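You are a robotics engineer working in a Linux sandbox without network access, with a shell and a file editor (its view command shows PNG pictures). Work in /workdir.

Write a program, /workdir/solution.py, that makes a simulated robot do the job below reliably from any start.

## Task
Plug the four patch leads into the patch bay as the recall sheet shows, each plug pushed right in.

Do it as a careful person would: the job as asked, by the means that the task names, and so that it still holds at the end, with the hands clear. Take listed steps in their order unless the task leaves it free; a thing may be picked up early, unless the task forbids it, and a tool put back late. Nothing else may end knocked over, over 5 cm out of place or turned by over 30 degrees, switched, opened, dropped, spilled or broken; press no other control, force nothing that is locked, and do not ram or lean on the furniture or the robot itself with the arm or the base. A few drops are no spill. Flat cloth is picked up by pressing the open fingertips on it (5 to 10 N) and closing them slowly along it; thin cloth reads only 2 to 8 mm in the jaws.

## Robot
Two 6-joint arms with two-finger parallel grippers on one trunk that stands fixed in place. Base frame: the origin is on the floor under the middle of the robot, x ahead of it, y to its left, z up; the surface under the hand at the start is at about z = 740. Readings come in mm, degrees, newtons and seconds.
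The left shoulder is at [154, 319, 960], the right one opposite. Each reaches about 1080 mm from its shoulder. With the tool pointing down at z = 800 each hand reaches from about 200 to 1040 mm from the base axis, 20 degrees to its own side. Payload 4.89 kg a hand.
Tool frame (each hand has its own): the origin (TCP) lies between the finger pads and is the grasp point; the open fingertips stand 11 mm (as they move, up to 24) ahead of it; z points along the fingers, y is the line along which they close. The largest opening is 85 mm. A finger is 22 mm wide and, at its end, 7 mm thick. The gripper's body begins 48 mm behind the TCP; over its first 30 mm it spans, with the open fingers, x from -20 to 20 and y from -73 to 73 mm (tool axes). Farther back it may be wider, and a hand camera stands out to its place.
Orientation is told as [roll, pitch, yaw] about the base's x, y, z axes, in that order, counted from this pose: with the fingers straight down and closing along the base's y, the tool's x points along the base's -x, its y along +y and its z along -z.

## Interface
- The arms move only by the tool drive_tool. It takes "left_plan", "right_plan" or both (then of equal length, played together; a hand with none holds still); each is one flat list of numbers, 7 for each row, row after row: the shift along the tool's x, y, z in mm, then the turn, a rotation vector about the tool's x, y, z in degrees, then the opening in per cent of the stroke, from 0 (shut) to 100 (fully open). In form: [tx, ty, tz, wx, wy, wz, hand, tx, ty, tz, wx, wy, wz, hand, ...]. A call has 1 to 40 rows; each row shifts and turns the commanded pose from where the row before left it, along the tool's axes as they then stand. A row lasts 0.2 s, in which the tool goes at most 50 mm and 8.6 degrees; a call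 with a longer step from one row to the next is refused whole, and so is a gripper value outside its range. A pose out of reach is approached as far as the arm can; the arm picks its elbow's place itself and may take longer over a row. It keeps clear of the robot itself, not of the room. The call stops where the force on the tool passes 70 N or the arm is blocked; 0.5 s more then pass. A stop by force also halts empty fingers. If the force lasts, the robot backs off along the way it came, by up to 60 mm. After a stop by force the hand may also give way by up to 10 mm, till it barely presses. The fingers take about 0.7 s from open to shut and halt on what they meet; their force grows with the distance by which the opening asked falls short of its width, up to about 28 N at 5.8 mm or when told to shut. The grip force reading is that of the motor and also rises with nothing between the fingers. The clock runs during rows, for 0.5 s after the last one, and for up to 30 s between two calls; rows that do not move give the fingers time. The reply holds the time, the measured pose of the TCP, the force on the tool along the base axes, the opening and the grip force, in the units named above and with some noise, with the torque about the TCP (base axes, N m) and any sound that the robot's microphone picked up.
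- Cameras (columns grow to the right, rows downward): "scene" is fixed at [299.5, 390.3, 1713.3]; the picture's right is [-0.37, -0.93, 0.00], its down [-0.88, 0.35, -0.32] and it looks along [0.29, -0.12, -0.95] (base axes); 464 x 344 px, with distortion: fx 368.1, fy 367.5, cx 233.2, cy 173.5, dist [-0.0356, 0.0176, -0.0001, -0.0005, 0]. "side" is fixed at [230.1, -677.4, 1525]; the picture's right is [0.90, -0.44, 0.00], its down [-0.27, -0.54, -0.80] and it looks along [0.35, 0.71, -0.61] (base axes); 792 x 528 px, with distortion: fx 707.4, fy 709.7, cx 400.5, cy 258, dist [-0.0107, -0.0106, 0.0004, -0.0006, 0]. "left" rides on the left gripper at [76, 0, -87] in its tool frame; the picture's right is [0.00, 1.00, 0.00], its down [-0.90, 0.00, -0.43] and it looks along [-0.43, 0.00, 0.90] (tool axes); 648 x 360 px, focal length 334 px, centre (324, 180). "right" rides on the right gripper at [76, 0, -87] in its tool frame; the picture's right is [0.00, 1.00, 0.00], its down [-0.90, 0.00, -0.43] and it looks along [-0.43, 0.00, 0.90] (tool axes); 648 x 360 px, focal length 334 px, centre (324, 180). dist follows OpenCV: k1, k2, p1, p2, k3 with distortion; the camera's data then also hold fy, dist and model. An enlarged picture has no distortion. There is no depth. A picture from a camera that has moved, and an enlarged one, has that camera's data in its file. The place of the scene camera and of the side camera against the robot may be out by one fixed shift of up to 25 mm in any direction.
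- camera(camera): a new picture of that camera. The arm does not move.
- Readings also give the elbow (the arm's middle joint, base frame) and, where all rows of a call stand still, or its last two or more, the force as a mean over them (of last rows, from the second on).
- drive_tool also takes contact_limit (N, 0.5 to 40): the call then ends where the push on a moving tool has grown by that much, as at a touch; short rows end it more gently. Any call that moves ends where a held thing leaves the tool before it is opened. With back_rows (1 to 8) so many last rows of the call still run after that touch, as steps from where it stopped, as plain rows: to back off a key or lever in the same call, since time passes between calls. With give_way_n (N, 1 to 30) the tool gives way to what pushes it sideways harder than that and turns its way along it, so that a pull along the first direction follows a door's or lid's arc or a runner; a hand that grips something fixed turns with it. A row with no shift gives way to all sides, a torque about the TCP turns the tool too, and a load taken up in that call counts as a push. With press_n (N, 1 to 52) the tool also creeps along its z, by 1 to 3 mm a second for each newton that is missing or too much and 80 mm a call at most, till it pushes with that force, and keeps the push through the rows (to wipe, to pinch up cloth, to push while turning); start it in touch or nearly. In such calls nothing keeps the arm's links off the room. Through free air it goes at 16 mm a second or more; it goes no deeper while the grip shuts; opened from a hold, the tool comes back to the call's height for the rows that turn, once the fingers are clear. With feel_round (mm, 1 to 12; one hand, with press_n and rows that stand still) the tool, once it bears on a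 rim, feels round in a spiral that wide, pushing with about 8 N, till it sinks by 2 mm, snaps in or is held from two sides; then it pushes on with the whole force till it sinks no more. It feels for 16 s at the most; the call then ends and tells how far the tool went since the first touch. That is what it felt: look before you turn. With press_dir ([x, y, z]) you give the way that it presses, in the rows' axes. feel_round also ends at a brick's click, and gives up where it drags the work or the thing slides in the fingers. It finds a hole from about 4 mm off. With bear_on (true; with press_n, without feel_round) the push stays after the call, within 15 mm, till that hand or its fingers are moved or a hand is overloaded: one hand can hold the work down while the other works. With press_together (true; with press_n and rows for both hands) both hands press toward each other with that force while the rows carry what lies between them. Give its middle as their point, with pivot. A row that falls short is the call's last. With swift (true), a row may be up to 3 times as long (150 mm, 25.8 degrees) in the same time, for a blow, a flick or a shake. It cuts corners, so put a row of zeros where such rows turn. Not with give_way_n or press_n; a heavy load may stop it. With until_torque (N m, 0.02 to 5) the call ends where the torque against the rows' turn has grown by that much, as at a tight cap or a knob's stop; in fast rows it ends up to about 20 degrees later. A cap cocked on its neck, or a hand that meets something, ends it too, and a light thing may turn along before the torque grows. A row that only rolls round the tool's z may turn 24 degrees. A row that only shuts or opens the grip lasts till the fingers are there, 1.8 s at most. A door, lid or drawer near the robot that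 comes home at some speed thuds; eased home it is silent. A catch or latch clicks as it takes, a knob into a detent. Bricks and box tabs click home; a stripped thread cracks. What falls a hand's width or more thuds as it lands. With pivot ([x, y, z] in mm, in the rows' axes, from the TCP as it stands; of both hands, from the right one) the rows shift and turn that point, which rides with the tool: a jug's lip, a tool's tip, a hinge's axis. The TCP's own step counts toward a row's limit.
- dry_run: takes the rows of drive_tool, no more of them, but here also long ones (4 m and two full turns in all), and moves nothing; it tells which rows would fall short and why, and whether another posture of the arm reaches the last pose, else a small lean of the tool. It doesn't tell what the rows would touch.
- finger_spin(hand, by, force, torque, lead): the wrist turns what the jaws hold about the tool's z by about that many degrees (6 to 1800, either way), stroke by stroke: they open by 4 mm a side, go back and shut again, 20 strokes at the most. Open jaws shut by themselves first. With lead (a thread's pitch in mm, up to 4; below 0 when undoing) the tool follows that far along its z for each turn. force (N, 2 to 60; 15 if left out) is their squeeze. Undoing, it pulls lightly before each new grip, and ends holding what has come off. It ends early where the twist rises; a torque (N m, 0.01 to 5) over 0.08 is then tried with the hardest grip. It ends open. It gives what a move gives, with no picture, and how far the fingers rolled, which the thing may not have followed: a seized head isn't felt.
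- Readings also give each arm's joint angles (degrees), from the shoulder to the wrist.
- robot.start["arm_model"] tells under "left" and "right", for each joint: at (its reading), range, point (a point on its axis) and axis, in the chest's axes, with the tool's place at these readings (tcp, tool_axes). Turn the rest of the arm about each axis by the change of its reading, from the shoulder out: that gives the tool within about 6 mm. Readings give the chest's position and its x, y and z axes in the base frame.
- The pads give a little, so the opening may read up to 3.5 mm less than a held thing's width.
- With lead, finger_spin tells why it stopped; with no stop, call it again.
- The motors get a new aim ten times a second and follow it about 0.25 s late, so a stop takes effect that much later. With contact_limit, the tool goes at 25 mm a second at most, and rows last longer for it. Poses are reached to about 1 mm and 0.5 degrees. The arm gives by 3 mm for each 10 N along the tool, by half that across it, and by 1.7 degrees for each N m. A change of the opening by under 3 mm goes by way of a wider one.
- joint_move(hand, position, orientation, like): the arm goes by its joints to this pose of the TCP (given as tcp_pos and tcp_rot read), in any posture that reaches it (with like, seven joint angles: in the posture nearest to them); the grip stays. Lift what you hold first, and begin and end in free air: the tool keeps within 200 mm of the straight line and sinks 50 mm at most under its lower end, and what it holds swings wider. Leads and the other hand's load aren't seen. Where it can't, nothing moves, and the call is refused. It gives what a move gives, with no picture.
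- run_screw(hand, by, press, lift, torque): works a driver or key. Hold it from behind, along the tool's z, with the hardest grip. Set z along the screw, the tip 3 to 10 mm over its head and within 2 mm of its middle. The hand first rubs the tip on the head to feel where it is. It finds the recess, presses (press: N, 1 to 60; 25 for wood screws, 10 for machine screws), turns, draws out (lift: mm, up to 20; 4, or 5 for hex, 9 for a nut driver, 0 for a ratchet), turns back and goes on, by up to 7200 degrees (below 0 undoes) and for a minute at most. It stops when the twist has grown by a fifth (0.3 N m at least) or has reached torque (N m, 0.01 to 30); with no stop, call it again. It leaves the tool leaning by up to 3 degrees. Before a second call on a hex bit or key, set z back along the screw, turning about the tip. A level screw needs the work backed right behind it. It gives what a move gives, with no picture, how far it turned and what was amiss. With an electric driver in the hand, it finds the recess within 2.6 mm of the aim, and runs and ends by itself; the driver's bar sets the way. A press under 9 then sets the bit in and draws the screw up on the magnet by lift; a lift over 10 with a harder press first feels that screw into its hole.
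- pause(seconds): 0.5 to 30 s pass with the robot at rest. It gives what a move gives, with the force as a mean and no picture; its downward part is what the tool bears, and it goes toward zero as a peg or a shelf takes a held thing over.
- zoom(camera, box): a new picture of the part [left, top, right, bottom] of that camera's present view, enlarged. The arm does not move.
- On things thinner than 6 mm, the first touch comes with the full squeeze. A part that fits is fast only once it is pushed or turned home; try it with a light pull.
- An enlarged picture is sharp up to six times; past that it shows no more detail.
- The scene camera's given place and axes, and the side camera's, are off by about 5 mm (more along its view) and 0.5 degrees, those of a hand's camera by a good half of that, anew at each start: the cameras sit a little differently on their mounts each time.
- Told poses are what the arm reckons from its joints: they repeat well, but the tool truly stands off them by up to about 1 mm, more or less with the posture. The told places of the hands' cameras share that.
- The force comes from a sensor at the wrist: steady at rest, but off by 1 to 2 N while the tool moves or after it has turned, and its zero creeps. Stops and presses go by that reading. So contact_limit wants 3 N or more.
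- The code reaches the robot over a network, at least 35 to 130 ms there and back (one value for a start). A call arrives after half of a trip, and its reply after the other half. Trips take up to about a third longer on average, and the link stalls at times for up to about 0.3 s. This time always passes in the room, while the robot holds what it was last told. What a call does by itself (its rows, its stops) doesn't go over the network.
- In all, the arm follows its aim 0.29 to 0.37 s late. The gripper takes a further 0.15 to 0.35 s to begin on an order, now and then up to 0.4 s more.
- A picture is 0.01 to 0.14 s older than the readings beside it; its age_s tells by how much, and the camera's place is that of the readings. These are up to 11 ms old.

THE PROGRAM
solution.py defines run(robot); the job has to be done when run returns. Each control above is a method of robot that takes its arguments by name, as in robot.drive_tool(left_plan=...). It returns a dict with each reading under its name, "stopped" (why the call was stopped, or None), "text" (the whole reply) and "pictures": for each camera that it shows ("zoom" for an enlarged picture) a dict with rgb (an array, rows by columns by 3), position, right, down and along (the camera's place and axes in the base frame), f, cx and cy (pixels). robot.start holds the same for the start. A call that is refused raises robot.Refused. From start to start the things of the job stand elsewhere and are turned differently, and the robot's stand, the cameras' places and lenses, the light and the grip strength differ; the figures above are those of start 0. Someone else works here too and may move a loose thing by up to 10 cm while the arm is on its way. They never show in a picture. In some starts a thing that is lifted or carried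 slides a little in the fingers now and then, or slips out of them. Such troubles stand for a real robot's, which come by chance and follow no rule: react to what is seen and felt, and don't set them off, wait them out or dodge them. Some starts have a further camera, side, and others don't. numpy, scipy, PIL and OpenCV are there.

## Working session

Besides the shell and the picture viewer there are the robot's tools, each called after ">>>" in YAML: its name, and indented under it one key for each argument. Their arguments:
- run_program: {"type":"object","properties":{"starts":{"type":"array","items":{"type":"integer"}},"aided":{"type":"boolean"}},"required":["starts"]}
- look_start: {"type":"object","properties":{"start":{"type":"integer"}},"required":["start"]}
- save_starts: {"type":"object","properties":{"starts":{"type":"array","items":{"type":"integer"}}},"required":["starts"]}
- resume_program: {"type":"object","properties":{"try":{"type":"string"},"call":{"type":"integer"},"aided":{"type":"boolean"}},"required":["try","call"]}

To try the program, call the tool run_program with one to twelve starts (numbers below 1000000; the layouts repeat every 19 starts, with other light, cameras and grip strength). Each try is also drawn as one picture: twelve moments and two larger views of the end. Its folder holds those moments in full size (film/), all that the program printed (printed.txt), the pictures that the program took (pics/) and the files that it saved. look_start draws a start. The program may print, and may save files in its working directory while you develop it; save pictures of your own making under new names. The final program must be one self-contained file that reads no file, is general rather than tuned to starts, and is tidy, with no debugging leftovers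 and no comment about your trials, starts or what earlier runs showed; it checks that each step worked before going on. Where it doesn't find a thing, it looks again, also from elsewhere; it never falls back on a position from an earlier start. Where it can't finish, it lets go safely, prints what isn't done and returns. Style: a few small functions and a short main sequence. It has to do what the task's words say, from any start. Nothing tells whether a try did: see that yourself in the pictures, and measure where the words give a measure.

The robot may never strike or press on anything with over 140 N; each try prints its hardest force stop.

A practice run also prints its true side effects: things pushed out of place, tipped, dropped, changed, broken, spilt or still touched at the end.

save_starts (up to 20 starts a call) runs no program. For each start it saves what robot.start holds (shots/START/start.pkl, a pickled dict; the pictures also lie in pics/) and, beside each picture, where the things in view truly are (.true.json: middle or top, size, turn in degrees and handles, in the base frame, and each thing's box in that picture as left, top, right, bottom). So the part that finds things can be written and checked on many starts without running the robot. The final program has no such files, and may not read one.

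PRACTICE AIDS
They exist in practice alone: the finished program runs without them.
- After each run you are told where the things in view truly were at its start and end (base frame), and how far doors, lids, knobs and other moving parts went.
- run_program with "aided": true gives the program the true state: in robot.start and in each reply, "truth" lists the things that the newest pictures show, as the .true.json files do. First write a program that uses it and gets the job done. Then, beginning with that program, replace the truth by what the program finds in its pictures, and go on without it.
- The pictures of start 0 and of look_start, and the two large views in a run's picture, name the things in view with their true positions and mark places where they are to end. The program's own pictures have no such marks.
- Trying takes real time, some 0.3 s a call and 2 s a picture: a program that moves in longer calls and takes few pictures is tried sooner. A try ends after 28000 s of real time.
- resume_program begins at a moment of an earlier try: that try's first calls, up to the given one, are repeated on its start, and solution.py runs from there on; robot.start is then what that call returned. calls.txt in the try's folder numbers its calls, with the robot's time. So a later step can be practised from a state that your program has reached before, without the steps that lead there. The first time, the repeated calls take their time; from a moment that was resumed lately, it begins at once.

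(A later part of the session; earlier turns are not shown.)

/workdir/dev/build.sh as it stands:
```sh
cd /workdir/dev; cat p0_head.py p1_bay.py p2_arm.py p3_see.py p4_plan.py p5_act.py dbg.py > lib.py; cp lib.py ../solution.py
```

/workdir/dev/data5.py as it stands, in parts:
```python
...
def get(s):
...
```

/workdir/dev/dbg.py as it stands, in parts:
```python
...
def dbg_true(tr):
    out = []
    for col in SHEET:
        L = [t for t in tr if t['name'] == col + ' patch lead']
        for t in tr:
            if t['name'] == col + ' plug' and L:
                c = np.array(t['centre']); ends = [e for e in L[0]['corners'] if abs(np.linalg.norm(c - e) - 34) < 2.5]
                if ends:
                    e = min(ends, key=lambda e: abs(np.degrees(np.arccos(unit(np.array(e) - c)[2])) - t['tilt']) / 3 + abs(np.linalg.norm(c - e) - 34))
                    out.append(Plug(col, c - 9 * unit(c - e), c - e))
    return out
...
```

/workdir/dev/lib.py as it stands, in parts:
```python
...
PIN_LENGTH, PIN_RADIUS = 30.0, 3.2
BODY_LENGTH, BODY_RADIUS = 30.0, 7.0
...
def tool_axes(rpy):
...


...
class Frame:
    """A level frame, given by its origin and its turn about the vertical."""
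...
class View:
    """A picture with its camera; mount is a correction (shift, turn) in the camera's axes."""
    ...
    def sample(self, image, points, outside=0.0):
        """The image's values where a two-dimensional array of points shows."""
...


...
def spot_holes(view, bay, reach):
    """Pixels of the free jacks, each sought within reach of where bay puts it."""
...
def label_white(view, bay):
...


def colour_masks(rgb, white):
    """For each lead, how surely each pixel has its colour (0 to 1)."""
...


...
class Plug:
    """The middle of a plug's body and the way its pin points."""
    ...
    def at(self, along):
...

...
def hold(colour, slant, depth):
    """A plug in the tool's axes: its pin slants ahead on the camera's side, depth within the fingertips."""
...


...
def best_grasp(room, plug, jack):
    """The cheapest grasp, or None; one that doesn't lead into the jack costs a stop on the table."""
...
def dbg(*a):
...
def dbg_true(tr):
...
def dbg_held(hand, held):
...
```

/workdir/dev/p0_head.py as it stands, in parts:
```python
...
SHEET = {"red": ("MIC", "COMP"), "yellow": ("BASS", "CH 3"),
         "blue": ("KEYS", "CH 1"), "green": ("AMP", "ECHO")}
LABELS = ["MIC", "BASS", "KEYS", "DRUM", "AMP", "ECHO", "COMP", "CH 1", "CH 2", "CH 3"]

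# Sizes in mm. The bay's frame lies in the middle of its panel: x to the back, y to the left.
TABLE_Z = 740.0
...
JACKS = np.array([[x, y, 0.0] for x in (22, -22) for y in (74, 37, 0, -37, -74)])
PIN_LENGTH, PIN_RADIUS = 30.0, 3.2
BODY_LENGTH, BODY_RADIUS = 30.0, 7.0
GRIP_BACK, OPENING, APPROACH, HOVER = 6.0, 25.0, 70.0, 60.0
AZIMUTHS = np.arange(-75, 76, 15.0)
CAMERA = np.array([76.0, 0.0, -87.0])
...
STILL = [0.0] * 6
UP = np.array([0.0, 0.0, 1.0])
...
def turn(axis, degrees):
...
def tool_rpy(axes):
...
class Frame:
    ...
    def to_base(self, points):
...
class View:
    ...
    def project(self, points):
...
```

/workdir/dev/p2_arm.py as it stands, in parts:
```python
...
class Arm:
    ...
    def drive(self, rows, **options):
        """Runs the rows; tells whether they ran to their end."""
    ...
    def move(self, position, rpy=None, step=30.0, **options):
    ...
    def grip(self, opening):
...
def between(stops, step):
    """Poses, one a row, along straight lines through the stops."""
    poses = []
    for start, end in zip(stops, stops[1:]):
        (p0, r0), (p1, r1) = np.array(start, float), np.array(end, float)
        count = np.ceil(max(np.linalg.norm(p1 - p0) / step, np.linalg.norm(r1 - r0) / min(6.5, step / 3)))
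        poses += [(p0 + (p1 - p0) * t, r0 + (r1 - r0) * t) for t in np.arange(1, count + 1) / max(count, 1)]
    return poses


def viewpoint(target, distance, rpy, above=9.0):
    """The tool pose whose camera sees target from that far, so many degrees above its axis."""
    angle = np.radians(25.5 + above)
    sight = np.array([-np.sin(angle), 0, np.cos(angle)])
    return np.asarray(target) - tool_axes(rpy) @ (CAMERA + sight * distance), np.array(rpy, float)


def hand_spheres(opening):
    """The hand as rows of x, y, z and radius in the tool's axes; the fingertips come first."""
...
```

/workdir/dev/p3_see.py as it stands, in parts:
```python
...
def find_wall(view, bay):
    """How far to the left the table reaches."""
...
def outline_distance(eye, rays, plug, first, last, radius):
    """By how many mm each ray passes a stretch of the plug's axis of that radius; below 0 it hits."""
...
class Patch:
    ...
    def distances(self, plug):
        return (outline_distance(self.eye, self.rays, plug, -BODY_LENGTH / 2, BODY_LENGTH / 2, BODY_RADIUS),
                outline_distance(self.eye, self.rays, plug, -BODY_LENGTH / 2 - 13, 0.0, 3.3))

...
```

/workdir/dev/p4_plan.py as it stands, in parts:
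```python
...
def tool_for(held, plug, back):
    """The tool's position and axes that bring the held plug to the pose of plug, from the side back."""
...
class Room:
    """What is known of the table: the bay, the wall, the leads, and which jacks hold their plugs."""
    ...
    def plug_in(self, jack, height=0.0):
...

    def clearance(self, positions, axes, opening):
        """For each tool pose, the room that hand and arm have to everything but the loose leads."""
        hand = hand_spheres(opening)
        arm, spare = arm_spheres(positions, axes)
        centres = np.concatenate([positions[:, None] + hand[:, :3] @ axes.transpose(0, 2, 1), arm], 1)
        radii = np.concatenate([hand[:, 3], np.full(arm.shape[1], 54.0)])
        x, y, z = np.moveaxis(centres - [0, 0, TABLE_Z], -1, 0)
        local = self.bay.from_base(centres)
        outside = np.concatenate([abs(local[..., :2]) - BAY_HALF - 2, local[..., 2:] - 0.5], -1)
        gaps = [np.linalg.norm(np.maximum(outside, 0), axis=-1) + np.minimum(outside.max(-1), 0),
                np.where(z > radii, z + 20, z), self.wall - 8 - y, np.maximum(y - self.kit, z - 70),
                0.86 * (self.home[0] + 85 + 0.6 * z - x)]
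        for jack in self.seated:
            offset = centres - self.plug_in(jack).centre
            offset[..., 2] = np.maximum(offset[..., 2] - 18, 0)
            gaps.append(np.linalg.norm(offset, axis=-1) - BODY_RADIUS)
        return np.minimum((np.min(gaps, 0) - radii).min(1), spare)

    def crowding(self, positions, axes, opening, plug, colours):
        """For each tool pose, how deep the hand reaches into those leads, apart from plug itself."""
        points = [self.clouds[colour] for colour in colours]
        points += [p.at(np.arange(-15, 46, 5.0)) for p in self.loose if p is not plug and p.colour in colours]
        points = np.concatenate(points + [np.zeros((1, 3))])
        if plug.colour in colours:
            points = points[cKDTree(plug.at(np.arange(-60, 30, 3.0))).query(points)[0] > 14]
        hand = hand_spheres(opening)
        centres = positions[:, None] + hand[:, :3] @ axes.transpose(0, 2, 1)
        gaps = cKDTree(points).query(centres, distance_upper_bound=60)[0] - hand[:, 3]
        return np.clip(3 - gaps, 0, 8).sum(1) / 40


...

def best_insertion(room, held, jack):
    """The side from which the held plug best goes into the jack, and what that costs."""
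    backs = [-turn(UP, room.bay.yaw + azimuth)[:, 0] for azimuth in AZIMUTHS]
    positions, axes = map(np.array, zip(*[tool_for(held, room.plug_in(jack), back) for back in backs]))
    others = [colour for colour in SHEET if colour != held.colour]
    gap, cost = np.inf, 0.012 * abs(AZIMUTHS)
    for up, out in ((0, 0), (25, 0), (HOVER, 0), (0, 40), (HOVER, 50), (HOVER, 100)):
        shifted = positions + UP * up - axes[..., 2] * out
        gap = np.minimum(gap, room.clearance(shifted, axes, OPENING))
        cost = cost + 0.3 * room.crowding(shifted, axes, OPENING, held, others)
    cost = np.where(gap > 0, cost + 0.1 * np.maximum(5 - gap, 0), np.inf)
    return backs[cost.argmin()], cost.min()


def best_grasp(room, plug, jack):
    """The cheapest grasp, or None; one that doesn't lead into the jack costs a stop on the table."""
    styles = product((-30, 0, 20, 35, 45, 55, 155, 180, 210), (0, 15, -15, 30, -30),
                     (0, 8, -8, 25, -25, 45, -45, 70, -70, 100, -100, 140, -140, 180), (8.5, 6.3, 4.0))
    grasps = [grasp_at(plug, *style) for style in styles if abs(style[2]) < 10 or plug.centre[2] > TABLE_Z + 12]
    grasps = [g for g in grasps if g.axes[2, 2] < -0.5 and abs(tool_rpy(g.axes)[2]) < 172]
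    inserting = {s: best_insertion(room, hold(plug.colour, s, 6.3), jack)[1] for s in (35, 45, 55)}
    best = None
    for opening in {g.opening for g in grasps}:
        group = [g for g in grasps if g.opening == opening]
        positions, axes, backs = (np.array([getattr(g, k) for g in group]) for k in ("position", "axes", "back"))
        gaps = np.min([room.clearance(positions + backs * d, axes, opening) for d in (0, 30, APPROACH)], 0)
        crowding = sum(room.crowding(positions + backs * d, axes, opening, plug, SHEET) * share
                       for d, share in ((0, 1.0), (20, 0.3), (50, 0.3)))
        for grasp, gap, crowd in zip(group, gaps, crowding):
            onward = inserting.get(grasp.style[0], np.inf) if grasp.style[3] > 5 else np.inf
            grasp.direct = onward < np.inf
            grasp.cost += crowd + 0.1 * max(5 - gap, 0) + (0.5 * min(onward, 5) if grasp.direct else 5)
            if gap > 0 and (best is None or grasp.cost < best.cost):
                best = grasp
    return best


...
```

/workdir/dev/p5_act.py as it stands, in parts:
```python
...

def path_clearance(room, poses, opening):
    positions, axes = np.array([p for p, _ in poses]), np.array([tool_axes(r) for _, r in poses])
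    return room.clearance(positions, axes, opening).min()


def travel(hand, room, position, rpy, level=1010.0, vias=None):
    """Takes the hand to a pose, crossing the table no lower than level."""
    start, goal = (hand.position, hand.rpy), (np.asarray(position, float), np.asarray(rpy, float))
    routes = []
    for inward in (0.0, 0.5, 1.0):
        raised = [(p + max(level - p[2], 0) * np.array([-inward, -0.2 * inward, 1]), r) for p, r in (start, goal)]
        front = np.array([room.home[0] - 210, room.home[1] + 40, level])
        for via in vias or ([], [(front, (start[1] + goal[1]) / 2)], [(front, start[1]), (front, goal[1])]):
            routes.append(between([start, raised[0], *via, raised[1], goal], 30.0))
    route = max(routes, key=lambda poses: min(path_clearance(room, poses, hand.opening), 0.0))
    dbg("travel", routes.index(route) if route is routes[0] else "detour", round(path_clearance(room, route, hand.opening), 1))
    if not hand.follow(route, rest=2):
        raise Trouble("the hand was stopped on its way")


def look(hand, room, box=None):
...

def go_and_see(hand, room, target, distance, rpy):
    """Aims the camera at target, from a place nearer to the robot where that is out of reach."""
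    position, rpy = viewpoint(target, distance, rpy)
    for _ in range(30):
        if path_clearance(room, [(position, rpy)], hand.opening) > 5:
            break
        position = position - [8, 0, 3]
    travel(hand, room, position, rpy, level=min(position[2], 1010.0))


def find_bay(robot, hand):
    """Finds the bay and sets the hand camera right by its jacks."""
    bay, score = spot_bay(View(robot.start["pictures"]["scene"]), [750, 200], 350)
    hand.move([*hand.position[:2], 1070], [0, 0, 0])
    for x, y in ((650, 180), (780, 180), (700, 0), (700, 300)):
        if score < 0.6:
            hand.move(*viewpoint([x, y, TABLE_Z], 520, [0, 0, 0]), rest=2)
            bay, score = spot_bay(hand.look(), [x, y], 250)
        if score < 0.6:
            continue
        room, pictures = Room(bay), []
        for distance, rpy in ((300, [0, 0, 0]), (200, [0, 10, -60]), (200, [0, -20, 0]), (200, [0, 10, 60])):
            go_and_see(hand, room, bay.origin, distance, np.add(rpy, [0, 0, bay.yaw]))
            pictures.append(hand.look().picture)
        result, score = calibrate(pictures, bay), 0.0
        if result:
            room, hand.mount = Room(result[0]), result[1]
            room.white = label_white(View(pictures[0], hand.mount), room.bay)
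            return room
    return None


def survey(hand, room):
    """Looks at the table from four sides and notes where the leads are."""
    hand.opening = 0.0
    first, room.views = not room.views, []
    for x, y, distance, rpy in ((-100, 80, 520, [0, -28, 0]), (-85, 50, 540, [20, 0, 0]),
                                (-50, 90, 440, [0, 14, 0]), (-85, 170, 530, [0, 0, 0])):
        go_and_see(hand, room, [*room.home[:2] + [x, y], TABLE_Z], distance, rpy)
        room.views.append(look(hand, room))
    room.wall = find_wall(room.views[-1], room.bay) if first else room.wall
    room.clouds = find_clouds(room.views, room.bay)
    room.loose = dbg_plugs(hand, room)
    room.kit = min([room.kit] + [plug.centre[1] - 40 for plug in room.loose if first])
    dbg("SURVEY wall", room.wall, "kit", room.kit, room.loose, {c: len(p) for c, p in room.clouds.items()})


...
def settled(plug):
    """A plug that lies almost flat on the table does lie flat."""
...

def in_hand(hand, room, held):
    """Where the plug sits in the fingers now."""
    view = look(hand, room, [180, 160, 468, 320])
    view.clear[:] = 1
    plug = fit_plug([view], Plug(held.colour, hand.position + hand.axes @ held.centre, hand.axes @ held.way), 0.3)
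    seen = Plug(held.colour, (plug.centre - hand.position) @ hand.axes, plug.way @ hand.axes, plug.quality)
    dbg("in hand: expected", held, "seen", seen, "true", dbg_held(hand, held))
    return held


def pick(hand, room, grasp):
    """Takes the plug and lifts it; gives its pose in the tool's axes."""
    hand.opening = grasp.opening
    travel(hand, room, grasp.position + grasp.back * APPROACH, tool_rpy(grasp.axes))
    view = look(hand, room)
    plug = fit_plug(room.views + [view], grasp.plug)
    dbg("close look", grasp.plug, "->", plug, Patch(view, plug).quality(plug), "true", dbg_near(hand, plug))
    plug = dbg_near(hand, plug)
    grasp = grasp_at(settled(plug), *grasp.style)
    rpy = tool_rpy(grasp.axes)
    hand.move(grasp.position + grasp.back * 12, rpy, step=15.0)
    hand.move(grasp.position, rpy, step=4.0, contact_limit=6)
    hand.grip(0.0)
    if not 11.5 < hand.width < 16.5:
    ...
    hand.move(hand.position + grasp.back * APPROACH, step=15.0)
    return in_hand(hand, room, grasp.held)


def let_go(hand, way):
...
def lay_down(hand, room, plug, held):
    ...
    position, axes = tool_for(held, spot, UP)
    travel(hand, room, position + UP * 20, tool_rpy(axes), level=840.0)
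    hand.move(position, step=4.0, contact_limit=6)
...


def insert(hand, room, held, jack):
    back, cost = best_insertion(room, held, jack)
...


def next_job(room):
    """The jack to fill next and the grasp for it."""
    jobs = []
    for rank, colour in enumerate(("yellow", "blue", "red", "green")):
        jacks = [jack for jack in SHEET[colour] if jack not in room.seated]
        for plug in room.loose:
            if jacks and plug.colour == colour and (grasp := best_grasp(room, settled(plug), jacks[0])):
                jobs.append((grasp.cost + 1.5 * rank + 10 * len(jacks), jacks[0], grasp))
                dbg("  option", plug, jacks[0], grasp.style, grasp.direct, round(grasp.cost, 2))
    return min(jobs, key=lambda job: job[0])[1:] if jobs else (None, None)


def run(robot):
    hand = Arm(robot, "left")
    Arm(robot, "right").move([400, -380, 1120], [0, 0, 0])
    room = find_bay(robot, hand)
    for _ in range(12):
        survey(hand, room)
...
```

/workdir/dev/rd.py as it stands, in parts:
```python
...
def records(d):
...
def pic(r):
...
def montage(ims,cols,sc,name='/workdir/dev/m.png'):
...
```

View /workdir/dev/m.png

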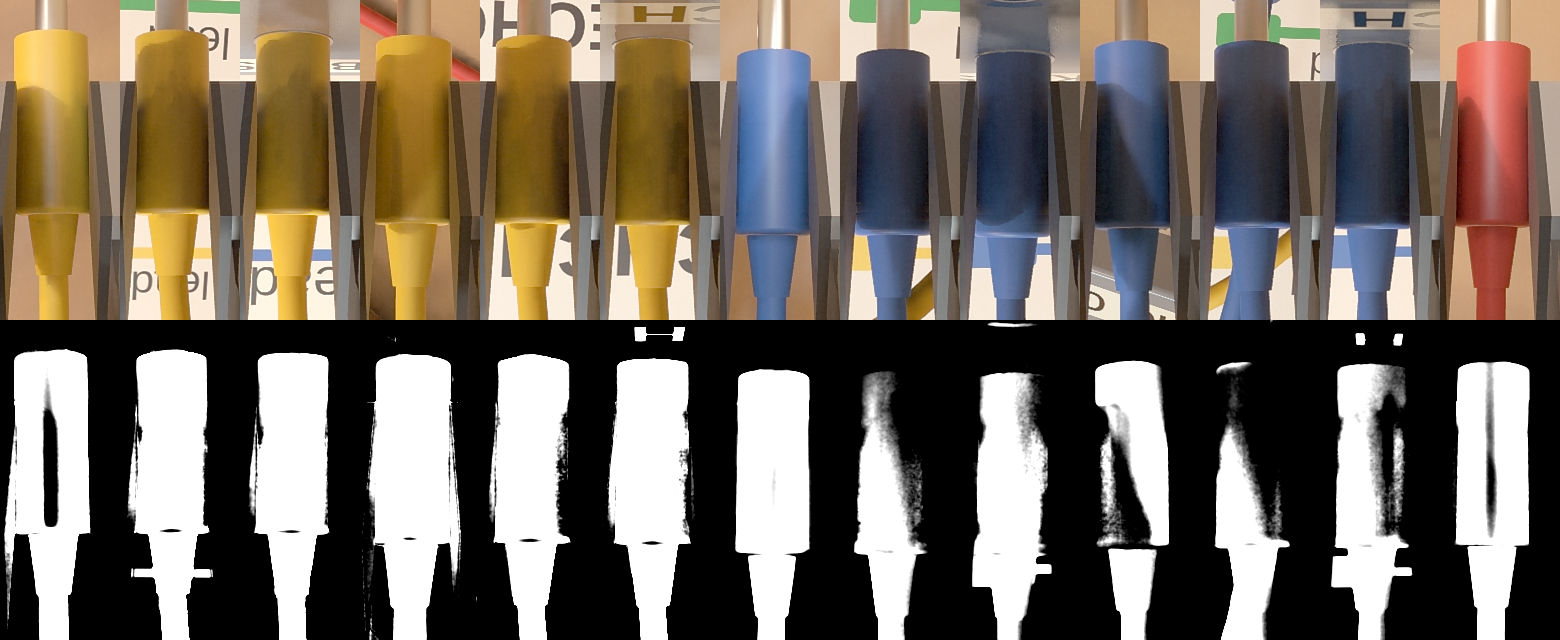

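```bash
cd /workdir/dev; cat >> p3_see.py <<'E'


def held_pose(view, position, axes, held):
    """The held plug's pose in the tool's axes, from the edges of its body's ends and of its tip."""
    eye, side = (view.position - position) @ axes, np.array([0.0, 1.0, 0.0])
    toward = np.cross(side, held.way)
    ts, ys = np.arange(-36, 66, 0.2), np.arange(-10, 10.1, 0.25)
    plane = position + (held.at(ts)[:, None] + ys[:, None] * side) @ axes.T
    logs = cv2.GaussianBlur(np.log(view.sample(view.rgb, plane).astype(np.float32) + 5), (0, 0), 1.2)
    colour = view.sample(view.masks[held.colour], plane)
    steps = np.gradient(logs, axis=0) * 5
    strip = lambda image, a, b: image[:, (ys >= a) & (ys <= b)].mean(1)
    edge = lambda a, b: np.tanh(np.linalg.norm(strip(steps, a, b), axis=-1))
    ends, tip = (edge(-6, -4.7) + edge(4.7, 6)) / 2, edge(-1, 1) - 0.5 * np.minimum(edge(-7, -5), edge(5, 7))
    filled = np.cumsum(np.maximum(strip(colour, -6, -4.7), strip(colour, 4.7, 6))) * 0.2
    slide, rise, tilt = np.meshgrid(np.arange(-16, 16, 0.2), np.arange(-8, 8.1, 0.4), np.arange(-24, 25, 1.5))
    sin, cos = np.sin(np.radians(tilt)), np.cos(np.radians(tilt))
    eye_along, eye_off = (eye - held.centre) @ held.way, (eye - held.centre) @ toward

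    def shown(profile, along, off):
        t, h = slide + along * cos - off * sin, rise + along * sin + off * cos
        return np.interp(eye_along + (t - eye_along) * eye_off / (eye_off - h), ts, profile)

    front, rear = BODY_LENGTH / 2, -BODY_LENGTH / 2
    match = shown(ends, front, 4.5) + shown(ends, rear, 4.5) + 0.6 * shown(tip, front + PIN_LENGTH, 0.0)
    match += (shown(filled, front, 4.5) - shown(filled, rear, 4.5)) / BODY_LENGTH
    best = np.argmax(match - 0.02 * abs(slide) - 0.04 * abs(rise) - 0.015 * abs(tilt))
    slide, rise, sin, cos, match = (a.flat[best] for a in (slide, rise, sin, cos, match))
    return Plug(held.colour, held.at(slide) + rise * toward, cos * held.way + sin * toward, match)
E
sh build.sh; cat > t5.py <<'E'
from lib import *
import lib,time
from rd import *
lib.dbg=lambda *a:None
R=records('../runs/008_start1')
bay=Frame([757.1,231.9,788.6],-1.9); mount=R[10]['mount']
white=label_white(View(pic(R[0]),mount),bay)
for r in R[:60]:
    if r['pic']['f']>400:
        v=View(pic(r),mount); ax=tool_axes(r['rpy']); v.masks=colour_masks(v.rgb,white)
        P=min(dbg_true(r['truth']),key=lambda p:np.linalg.norm(p.centre-r['position']))
        T=Plug(P.colour,(P.centre-r['position'])@ax,P.way@ax); h=hold(P.colour,45,6.3); tw=np.cross([0,1,0],h.way)
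        f=lambda p:np.array([(p.centre-h.centre)@h.way,(p.centre-h.centre)@tw,np.degrees(np.arcsin(p.way@tw))])
        t=time.time(); p=held_pose(v,r['position'],ax,h); t=time.time()-t
        h2=Plug(h.colour,h.at(5)+3*tw,h.way+0.1*tw); p2=held_pose(v,r['position'],ax,h2)
        print(r['n'],P.colour,'true',f(T),'seen',f(p),round(p.quality,2),'from off',f(p2),round(p2.quality,2),round(t,2))
E
python3 t5.py
```

```text
10 yellow true [2.7 0.  1.9] seen [0.6 6.4 0. ] 2.41 from off [1.1 5.4 5.7] 2.37 0.05
12 yellow true [ 2.7 -0.1 -0. ] seen [3.2 4.4 1.5] 2.88 from off [3.6 3.3 5.7] 2.86 0.05
13 yellow true [ 3.  -0.1  0.2] seen [2.8 4.8 0. ] 2.69 from off [3.4 3.2 5.7] 2.64 0.06
19 yellow true [0.8 2.1 0.2] seen [-0.  8.  0.] 2.74 from off [1.1 4.2 5.7] 2.61 0.06
21 yellow true [1.3 2.4 2. ] seen [1.4 7.2 0. ] 3.03 from off [2.2 5.1 5.7] 2.97 0.05
22 yellow true [1.3 2.2 3. ] seen [1.2 6.8 1.5] 2.89 from off [1.7 5.5 5.7] 2.79 0.05
28 blue true [ 0.2 -0.2  0.1] seen [-1.8  4.8  3. ] 2.85 from off [-1.6  4.4  5.7] 2.81 0.06
30 blue true [-0.9  0.4  0.1] seen [-0.6  3.2  0. ] 2.68 from off [-0.4  2.5  5.7] 2.66 0.06
31 blue true [-0.6  0.2  3.7] seen [-0.8  4.8  0. ] 2.56 from off [-0.3  3.3  5.7] 2.42 0.05
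37 blue true [ 0.4  1.2 -0.6] seen [0.2 5.6 0. ] 2.52 from off [0.9 3.4 5.7] 2.43 0.05
39 blue true [0.9 1.7 1.8] seen [0.6 5.6 0. ] 2.5 from off [1.1 4.2 5.7] 2.48 0.05
40 blue true [0.6 1.6 2.7] seen [0.8 4.4 3. ] 2.78 from off [1.1 3.4 5.7] 2.71 0.05
46 red true [ 0.4 -0.   0.1] seen [-0.8  6.4  0. ] 2.66 from off [-0.2  4.5  7.2] 2.59 0.05
48 red true [ 0.5 -0.2  1.9] seen [1.2 3.6 1.5] 2.96 from off [1.6 2.7 7.2] 2.9 0.06
49 red true [0.6 0.1 3.8] seen [0.4 4.4 0. ] 2.79 from off [0.7 3.4 5.7] 2.71 0.06
55 green true [ 0.1  0.1 -0.1] seen [-1.2  5.6  1.5] 2.87 from off [-0.8  4.4  5.7] 2.83 0.05
57 green true [-0.2 -0.1  0.3] seen [-0.   4.8  0. ] 2.49 from off [0.6 2.6 5.7] 2.42 0.06
58 green true [ 0.5  0.1 -0.1] seen [-8.  -4.8  3. ] 1.52 from off [18.1  3.1  1.2] 1.5 0.05
```

```bash
cd /workdir/dev; cat > t6.py <<'E'
from lib import *
from rd import *
R=records('../runs/008_start1'); mount=R[10]['mount']; ims=[]
for n in (11,29,47,38,27,45,54):
    r=R[n-1]; v=View(pic(r),mount)
    P=min(dbg_true(r['truth']),key=lambda p:np.linalg.norm(p.centre-r['position']))
    ts,ys=np.arange(-35,55,0.1),np.arange(-10,10,0.1); side=tool_axes(r['rpy'])[:,1]
    im=np.uint8(255*(v.sample(v.rgb,P.at(ts)[:,None]+ys[:,None]*side)[...,::-1]/255)**.6).copy()
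    for t in (-27,-15,15,45): cv2.line(im,(0,int((t+35)*10)),(25,int((t+35)*10)),(255,0,255),1)
    for t in range(-35,55,5): cv2.line(im,(190,int((t+35)*10)),(200,int((t+35)*10)),(255,255,255),1)
    ims.append(im)
montage(ims,7,1)
E
python3 t6.py
```

```text
(no output)
```

View /workdir/dev/m.png

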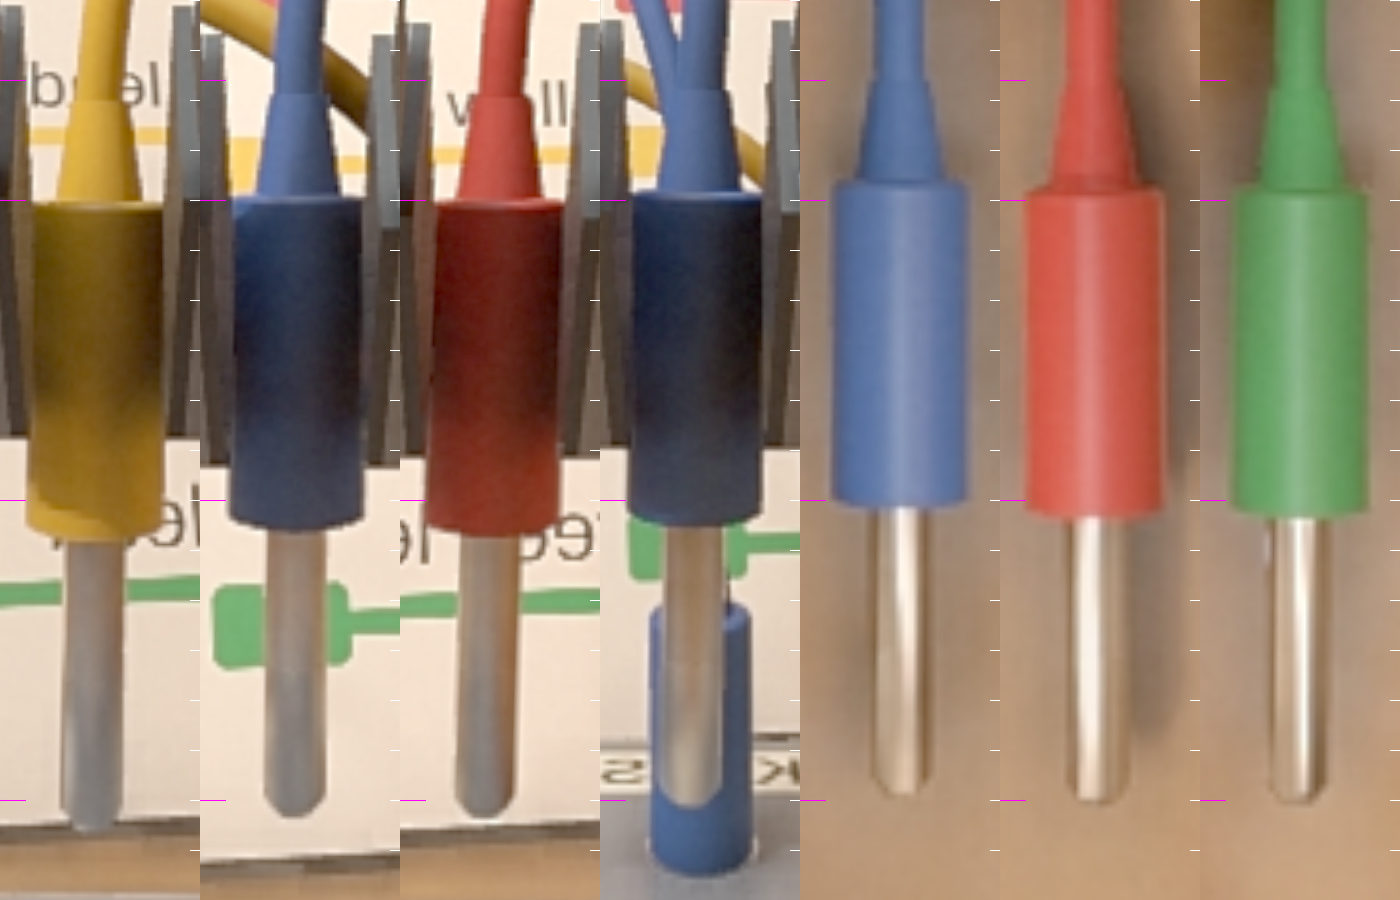

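```bash
cd /workdir/dev; sed -i 's/PIN_LENGTH, PIN_RADIUS = 30.0, 3.2/PIN_LENGTH = 29.0/; s/BODY_LENGTH, BODY_RADIUS = 30.0, 7.0/BODY_LENGTH, BODY_RADIUS = 31.0, 7.0/' p0_head.py; sed -i 's/c - 9 \* unit/c - 8.5 * unit/' dbg.py; sed -i "s/if r\['pic'\]\['f'\]>400:/if r['n'] in (11,20,29,38,47,56):/" t5.py; sh build.sh; python3 t5.py
```

```text
11 yellow true [ 3.2 -0.1 -0. ] seen [4. 0. 9.] 3.12 from off [3.5 1.6 7.2] 3.03 0.04
20 yellow true [1.8 2.4 2. ] seen [ 2.8  1.6 10.5] 3.55 from off [ 2.4  2.7 10.2] 3.54 0.04
29 blue true [-0.4  0.4  0.1] seen [-0.2  0.   4.5] 3.15 from off [-0.8  2.4  2.7] 3.11 0.04
38 blue true [1.4 1.7 1.8] seen [0.8 3.2 3. ] 2.94 from off [0.8 2.6 4.2] 2.87 0.04
47 red true [ 1.  -0.2  1.8] seen [1.6 0.  4.5] 3.54 from off [1.1 1.4 4.2] 3.5 0.04
56 green true [ 0.3 -0.1  0.3] seen [0.6 0.  0. ] 2.52 from off [0.6 2.6 5.7] 2.46 0.04
```

```bash
cd /workdir/dev; python3 - <<'E'
s=open('p3_see.py').read()
s=s[:s.index('def held_pose')]+'''def held_pose(view, position, axes, held):
    """The held plug's pose in the tool's axes, from where the two ends of its body show."""
    eye, side = (view.position - position) @ axes - held.centre, np.array([0.0, 1.0, 0.0])
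    toward = np.cross(side, held.way)
    ts, ys = np.arange(-36, 36, 0.2), np.arange(-10, 10.1, 0.25)
    plane = position + (held.at(ts)[:, None] + ys[:, None] * side) @ axes.T
    logs = cv2.GaussianBlur(np.log(view.sample(view.rgb, plane).astype(np.float32) + 5), (0, 0), 1.2)
    flanks = [abs(ys - y) < 0.7 for y in (-5.3, 5.3)]
    steps, colour = 5 * np.gradient(logs, axis=0), view.sample(view.masks[held.colour], plane)
    edges = np.mean([np.tanh(np.linalg.norm(steps[:, f].mean(1), axis=-1)) for f in flanks], 0)
    filled = 0.2 * np.cumsum(np.max([colour[:, f].mean(1) for f in flanks], 0)) / BODY_LENGTH
    slide, rise = np.meshgrid(np.arange(-18, 18, 0.2), np.arange(-8, 8.1, 0.4))
    scale = (eye @ toward) / (eye @ toward - rise - 4.5)
    front, rear = (eye @ held.way + (slide + end * BODY_LENGTH / 2 - eye @ held.way) * scale for end in (1, -1))
    match = np.interp(front, ts, edges + filled) + np.interp(rear, ts, edges - filled)
    best = np.argmax(match - 0.02 * abs(slide) - 0.04 * abs(rise))
    return Plug(held.colour, held.at(slide.flat[best]) + rise.flat[best] * toward, held.way, match.flat[best])
'''
s=s.replace('''        return (outline_distance(self.eye, self.rays, plug, -BODY_LENGTH / 2, BODY_LENGTH / 2, BODY_RADIUS),
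                outline_distance(self.eye, self.rays, plug, -BODY_LENGTH / 2 - 13, 0.0, 3.3))''','''        return (outline_distance(self.eye, self.rays, plug, -BODY_LENGTH / 2, BODY_LENGTH / 2, BODY_RADIUS),
                outline_distance(self.eye, self.rays, plug, -BODY_LENGTH / 2 - 13, 0.0, 3.5))''')
open('p3_see.py','w').write(s)

s=open('p2_arm.py').read()
s=s.replace('''        count = np.ceil(max(np.linalg.norm(p1 - p0) / step, np.linalg.norm(r1 - r0) / min(6.5, step / 3)))
''','''        angle = np.sqrt((r1 - r0) @ (r1 - r0) + 1.8 * abs(np.prod((r1 - r0)[::2])))
        count = np.ceil(max(np.linalg.norm(p1 - p0) / step, angle / min(8.4, step / 4)))
''')
s=s.replace('def viewpoint(target, distance, rpy, above=9.0):','def viewpoint(target, distance, rpy, below):').replace('so many degrees above its axis','so many degrees below its axis').replace('25.5 + above','25.5 + below')
open('p2_arm.py','w').write(s)

s=open('p4_plan.py').read()
s=s.replace('''    def clearance(self, positions, axes, opening):''','''    def clearance(self, positions, axes, opening, held=None):''')
s=s.replace('''        hand = hand_spheres(opening)
        arm, spare''','''        hand = hand_spheres(opening)
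        if held:
            hand = np.vstack([hand, np.column_stack([held.at([-10, 10, 25, 40]), [8, 8, 4, 4]])])
        arm, spare''')
s=s.replace('offset[..., 2] = np.maximum(offset[..., 2] - 18, 0)','offset[..., 2] = np.maximum(offset[..., 2] - 22, 0)')
old=s[s.index('def best_insertion'):s.index('def best_grasp')]
new='''def best_insertion(room, held, jack):
    """The side from which the held plug best goes into the jack, and what that costs."""
    backs = np.array([-turn(UP, room.bay.yaw + azimuth)[:, 0] for azimuth in AZIMUTHS])
    positions, axes = map(np.array, zip(*[tool_for(held, room.plug_in(jack), back) for back in backs]))
    others = [colour for colour in SHEET if colour != held.colour]
    gap, cost = np.inf, 0.012 * abs(AZIMUTHS)
    for up, out in ((0, 0), (20, 0), (25, 25), (60, 60), (HOVER, 0), (HOVER, 25), (HOVER, 50), (HOVER, LANE)):
        shifted = positions + UP * up + backs * out
        gap = np.minimum(gap, room.clearance(shifted, axes, OPENING, held if up == HOVER else None))
        cost = cost + 0.2 * room.crowding(shifted, axes, OPENING, held, others)
    cost = np.where(gap > 0, cost + 0.1 * np.maximum(5 - gap, 0), np.inf)
    return backs[cost.argmin()], cost.min()


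'''
s=s.replace(old,new)
s=s.replace('''        points = np.concatenate(points + [np.zeros((1, 3))])
''','''        points += [self.plug_in(jack).at(np.arange(-65, -30, 5.0)) for jack in self.seated]
        points = np.concatenate(points + [np.zeros((1, 3))])
''')
open('p4_plan.py','w').write(s)

s=open('p0_head.py').read()
s=s.replace('HOVER = 6.0, 25.0, 70.0, 60.0','HOVER, LANE = 6.0, 25.0, 70.0, 41.0, 100.0').replace('np.arange(-75, 76, 15.0)','np.arange(-80, 81, 10.0)')
open('p0_head.py','w').write(s)

s=open('p5_act.py').read()
s=s.replace('def path_clearance(room, poses, opening):','def path_clearance(room, poses, opening, held=None):').replace('room.clearance(positions, axes, opening).min()','room.clearance(positions, axes, opening, held).min()')
s=s.replace('level=1010.0, vias=None):','level=1010.0, held=None):').replace('for via in vias or (','for via in (').replace('raised[1], goal], 30.0))','raised[1], goal], 30.0 if held else 45.0))')
s=s.replace('min(path_clearance(room, poses, hand.opening), 0.0))','min(path_clearance(room, poses, hand.width, held), 0.0))').replace('round(path_clearance(room, route, hand.opening), 1)','round(path_clearance(room, route, hand.width, held), 1)')
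s=s.replace('def go_and_see(hand, room, target, distance, rpy):','def go_and_see(hand, room, target, distance, rpy, below=-10.0):').replace('viewpoint(target, distance, rpy)\n','viewpoint(target, distance, rpy, below)\n')
s=s.replace('520, [0, 0, 0]), rest=2)','520, [0, 0, 0], -10.0), rest=2)').replace('np.add(rpy, [0, 0, bay.yaw]))','np.add(rpy, [0, 0, bay.yaw]), 8.0)')
s=s.replace('''((-100, 80, 520, [0, -28, 0]), (-85, 50, 540, [20, 0, 0]),
                                (-50, 90, 440, [0, 14, 0]), (-85, 170, 530, [0, 0, 0]))''','''((-90, 60, 500, [0, -22, 0]), (-85, 50, 530, [20, 0, 0]),
                                (-70, 70, 470, [0, 14, 0]), (-85, 170, 520, [0, 0, 0]))''')
old=s[s.index('def in_hand'):s.index('def pick')]
s=s.replace(old,'''def in_hand(hand, room, held):
    """Where the plug sits in the fingers now."""
    seen = held_pose(look(hand, room, [180, 160, 468, 320]), hand.position, hand.axes, held)
    dbg("in hand: expected", held, "seen", seen, "true", dbg_held(hand, held))
    return seen if seen.quality > 1.8 else held


''')
s=s.replace("    return in_hand(hand, room, grasp.held)\n","    return grasp.held\n")
s=s.replace("tool_rpy(axes), level=840.0)","tool_rpy(axes), 840.0, held)")
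old=s[s.index('def insert'):s.index('def next_job')]
s=s.replace(old,'''def press(hand, force, rows, **options):
    """Presses straight down; tells whether the plug snapped in."""
    hand.heard = ""
    hand.drive([STILL] * rows, press_n=force, press_dir=(-hand.axes[2]).tolist(), **options)
    return "snap" in hand.heard


def push_home(hand, room, plug, jack):
    """Takes a plug that stands in its jack by the neck, and pushes on the end of its body."""
    held = hold(plug.colour, 50, 0.0)
    held = Plug(plug.colour, [9, 0, 22] + (BODY_LENGTH / 2 + 5) * held.way, held.way)
    position, axes = tool_for(held, plug, best_insertion(room, held, jack)[0])
    hand.opening = OPENING
    travel(hand, room, position - axes[:, 2] * 60, tool_rpy(axes), level=930.0)
    hand.move(position, step=10.0, contact_limit=8)
    hand.grip(0.0)
    snapped = press(hand, 24, 12)
    let_go(hand, -hand.axes[:, 2] * 110)
    return snapped


def insert(hand, room, held, jack):
    back, cost = best_insertion(room, held, jack)
    dbg("insert", jack, "back", back * 100, cost)
    position, axes = tool_for(held, room.plug_in(jack, HOVER), back)
    rpy = tool_rpy(axes)
    travel(hand, room, position + back * LANE, rpy, 845.0, held)
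    hand.move(position, rpy, step=15.0)
    view = look(hand, room)
    dbg("holes", {LABELS[k]: np.round(p - view.project(room.bay.to_base(JACKS[k])), 1) for k, p in spot_holes(view, room.bay, 5).items()})
    held = in_hand(hand, room, held)
    position = tool_for(held, room.plug_in(jack), back)[0]
    hand.move(position + UP * (PIN_LENGTH + 3), rpy, step=8.0)
    snapped = press(hand, 17, 5, feel_round=6) or press(hand, 19, 10)
    height = hand.position[2] - position[2]
    dbg("pressed", hand.position - position, snapped, "true", dbg_held(hand, held))
    let_go(hand, -hand.axes[:, 2] * 110)
    if snapped or push_home(hand, room, room.plug_in(jack, height), jack):
        room.seated.add(jack)


''')
s=s.replace("for _ in range(12):","for _ in range(11):").replace('''        survey(hand, room)
        jack''','''        survey(hand, room)
        if len(room.seated) == 8:
            break
        jack''')
open('p5_act.py','w').write(s)
E
sh build.sh; python3 t5.py; cat > t7.py <<'E'
from data5 import *
for s in (0,7,2,18):
    bay,V,tr=get(s)
    room=Room(bay); room.wall=find_wall(V[6],bay); room.clouds={c:np.zeros((0,3)) for c in SHEET}
    out=[]
    for x,y,d,rpy in ((-90, 60, 500, [0, -22, 0]), (-85, 50, 530, [20, 0, 0]),(-70, 70, 470, [0, 14, 0]), (-85, 170, 520, [0, 0, 0])):
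        p=viewpoint([*room.home[:2]+[x,y],740],d,rpy,-10); out.append((np.round(p[0]),round(path_clearance(room,[p],0))))
    print(s,out)
    for order in (['BASS','CH 3','KEYS','CH 1','MIC','COMP','AMP','ECHO'],['AMP','ECHO','KEYS','CH 1','BASS','CH 3','MIC','COMP'],['MIC','COMP','BASS','CH 3','KEYS','CH 1','AMP','ECHO']):
        room.seated=set(); out=[]
        for j in order:
            o=[]
            for sl in (35,45,55):
                b,c=best_insertion(room,hold(room.plug_in(j).colour,sl,6.3),j); o.append('%d/%.1f'%(np.degrees(np.arctan2(-b[1],-b[0]))-bay.yaw,c))
            out.append(j+':'+','.join(o)); room.seated.add(j)
        print('   ',' '.join(out))
E
python3 t7.py
```

```text
11 yellow true [ 3.2 -0.1 -0. ] seen [3.6 0.8 0. ] 2.86 from off [3.3 2.  5.7] 2.82 0.01
20 yellow true [1.8 2.4 2. ] seen [2.  3.2 0. ] 3.0 from off [2.2 2.7 5.7] 2.99 0.01
29 blue true [-0.4  0.4  0.1] seen [-0.4  0.   0. ] 2.61 from off [-0.6  2.4  5.7] 2.58 0.01
38 blue true [1.4 1.7 1.8] seen [0.8 3.2 0. ] 2.57 from off [1.  2.6 5.7] 2.56 0.01
47 red true [ 1.  -0.2  1.8] seen [1.4 0.4 0. ] 2.99 from off [1.1 1.8 5.7] 2.97 0.01
56 green true [ 0.3 -0.1  0.3] seen [0.6 0.  0. ] 2.5 from off [0.6 2.6 5.7] 2.46 0.01
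0 [(array([ 426.,  257., 1084.]), 119), (array([ 567.,  102., 1138.]), 127), (array([ 688.,  267., 1107.]), 87), (array([ 569.,  367., 1154.]), 74)]
    BASS:0/0.0,0/0.0,0/0.0 CH 3:0/0.0,0/0.0,0/0.0 KEYS:0/0.0,0/0.1,10/0.1 CH 1:0/0.0,0/0.0,0/0.0 MIC:0/0.0,0/0.1,-10/0.1 COMP:0/0.0,0/0.1,-10/0.1 AMP:-80/inf,-80/inf,80/1.2 ECHO:0/0.0,0/0.1,-10/0.1
    AMP:0/0.0,0/0.0,0/0.0 ECHO:0/0.0,0/0.0,0/0.0 KEYS:0/0.0,0/0.0,0/0.0 CH 1:0/0.0,0/0.0,0/0.0 BASS:-80/inf,-80/inf,-29/1.0 CH 3:0/0.0,0/0.0,0/0.0 MIC:-80/inf,-80/inf,-80/inf COMP:0/0.0,0/0.1,0/0.4
    MIC:0/0.0,0/0.0,0/0.0 COMP:0/0.0,0/0.0,0/0.0 BASS:-80/inf,80/1.1,80/1.2 CH 3:0/0.0,0/0.0,0/0.0 KEYS:30/0.5,30/0.4,30/0.4 CH 1:0/0.0,0/0.1,10/0.1 AMP:-80/inf,-80/inf,80/1.2 ECHO:0/0.0,0/0.1,-10/0.1
7 [(array([ 614.,  275., 1084.]), 146), (array([ 755.,  121., 1138.]), 6), (array([ 876.,  285., 1107.]), -71), (array([ 758.,  385., 1154.]), 54)]
    BASS:0/0.0,0/0.0,0/0.0 CH 3:0/0.0,0/0.0,0/0.0 KEYS:0/0.0,0/0.1,10/0.1 CH 1:0/0.0,0/0.0,0/0.0 MIC:0/0.0,0/0.1,-10/0.1 COMP:0/0.0,0/0.1,-10/0.1 AMP:-80/inf,-80/inf,-80/1.7 ECHO:0/0.0,0/0.1,-10/0.1
    AMP:0/0.0,0/0.0,0/0.0 ECHO:0/0.0,0/0.0,0/0.0 KEYS:0/0.0,0/0.0,0/0.0 CH 1:0/0.0,0/0.0,0/0.0 BASS:-80/inf,-80/inf,-30/1.0 CH 3:0/0.0,0/0.0,0/0.0 MIC:-80/inf,-80/inf,-80/inf COMP:0/0.0,0/0.1,0/0.4
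    MIC:0/0.0,0/0.0,0/0.0 COMP:0/0.0,0/0.0,0/0.0 BASS:-80/inf,-80/inf,-80/inf CH 3:0/0.0,0/0.0,0/0.0 KEYS:30/0.5,30/0.4,30/0.4 CH 1:0/0.0,0/0.1,10/0.1 AMP:-80/inf,-80/inf,-80/1.7 ECHO:0/0.0,0/0.1,-10/0.1
2 [(array([ 493.,  182., 1084.]), 127), (array([ 634.,   27., 1138.]), 43), (array([ 755.,  192., 1107.]), 15), (array([ 637.,  292., 1154.]), 83)]
    BASS:0/0.0,0/0.0,0/0.0 CH 3:0/0.0,0/0.0,0/0.0 KEYS:0/0.0,0/0.1,10/0.1 CH 1:0/0.0,0/0.0,0/0.0 MIC:0/0.0,0/0.1,-10/0.1 COMP:0/0.0,0/0.1,-10/0.1 AMP:-80/inf,-80/inf,-80/1.7 ECHO:0/0.0,0/0.1,-10/0.1
    AMP:0/0.0,0/0.0,0/0.0 ECHO:0/0.0,0/0.0,0/0.0 KEYS:0/0.0,0/0.0,0/0.0 CH 1:0/0.0,0/0.0,0/0.0 BASS:-80/inf,-80/inf,-29/1.0 CH 3:0/0.0,0/0.0,0/0.0 MIC:-80/inf,-80/inf,-80/inf COMP:0/0.0,0/0.1,0/0.4
    MIC:0/0.0,0/0.0,0/0.0 COMP:0/0.0,0/0.0,0/0.0 BASS:-80/inf,-80/inf,80/1.2 CH 3:0/0.0,0/0.0,0/0.0 KEYS:30/0.5,30/0.4,30/0.4 CH 1:0/0.0,0/0.1,10/0.1 AMP:-80/inf,-80/inf,-80/1.7 ECHO:0/0.0,0/0.1,-10/0.1
18 [(array([ 596.,  180., 1084.]), 142), (array([ 737.,   25., 1138.]), -27), (array([ 858.,  190., 1107.]), -73), (array([ 739.,  290., 1154.]), 82)]
    BASS:0/0.0,0/0.0,0/0.0 CH 3:0/0.0,0/0.0,0/0.0 KEYS:0/0.0,0/0.1,10/0.1 CH 1:0/0.0,0/0.0,0/0.0 MIC:0/0.0,0/0.1,-10/0.1 COMP:0/0.0,0/0.1,-10/0.1 AMP:-80/inf,-80/inf,-80/1.7 ECHO:0/0.0,0/0.1,-10/0.1
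    AMP:0/0.0,0/0.0,0/0.0 ECHO:0/0.0,0/0.0,0/0.0 KEYS:0/0.0,0/0.0,0/0.0 CH 1:0/0.0,0/0.0,0/0.0 BASS:-80/inf,-80/inf,-30/1.0 CH 3:0/0.0,0/0.0,0/0.0 MIC:-80/inf,-80/inf,-80/inf COMP:0/0.0,0/0.1,0/0.4
    MIC:0/0.0,0/0.0,0/0.0 COMP:0/0.0,0/0.0,0/0.0 BASS:-80/inf,-80/inf,-80/inf CH 3:0/0.0,0/0.0,0/0.0 KEYS:30/0.5,30/0.4,30/0.4 CH 1:0/0.0,0/0.1,10/0.1 AMP:-80/inf,-80/inf,-80/1.7 ECHO:0/0.0,0/0.1,-10/0.1
```

```bash
cd /workdir/dev; python3 - <<'E'
s=open('p5_act.py').read()
old=s[s.index('def next_job'):s.index('def run(')]
s=s.replace(old,'''def next_job(room):
    """The jack to fill next and the grasp for it. A front jack waits for the one behind it."""
    waiting, best = [], (np.inf, None, None)
    for colour, jacks in SHEET.items():
        for jack in [jack for jack in jacks if jack not in room.seated][:1]:
            behind = LABELS[LABELS.index(jack) % 5]
            early = behind != jack and behind in ORDER and behind not in room.seated
            waiting.append((3 * ORDER.index(jack) + 40 * early, colour, jack))
    for delay, colour, jack in sorted(waiting):
        for plug in room.loose:
            if plug.colour == colour and delay < best[0] and (grasp := best_grasp(room, settled(plug), jack)):
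                best = min(best, (delay + 0.4 * grasp.cost, jack, grasp), key=lambda job: job[0])
                dbg("  option", plug, jack, grasp.style, grasp.direct, round(grasp.cost, 2))
    return best[1:]


''')
open('p5_act.py','w').write(s)
s=open('p0_head.py').read()
s=s.replace('"CH 2", "CH 3"]\n','"CH 2", "CH 3"]\nORDER = ["KEYS", "CH 1", "AMP", "BASS", "CH 3", "MIC", "COMP", "ECHO"]\n')
open('p0_head.py','w').write(s)
E
sh build.sh; python3 -c "import lib"
```

```text
(no output)
```

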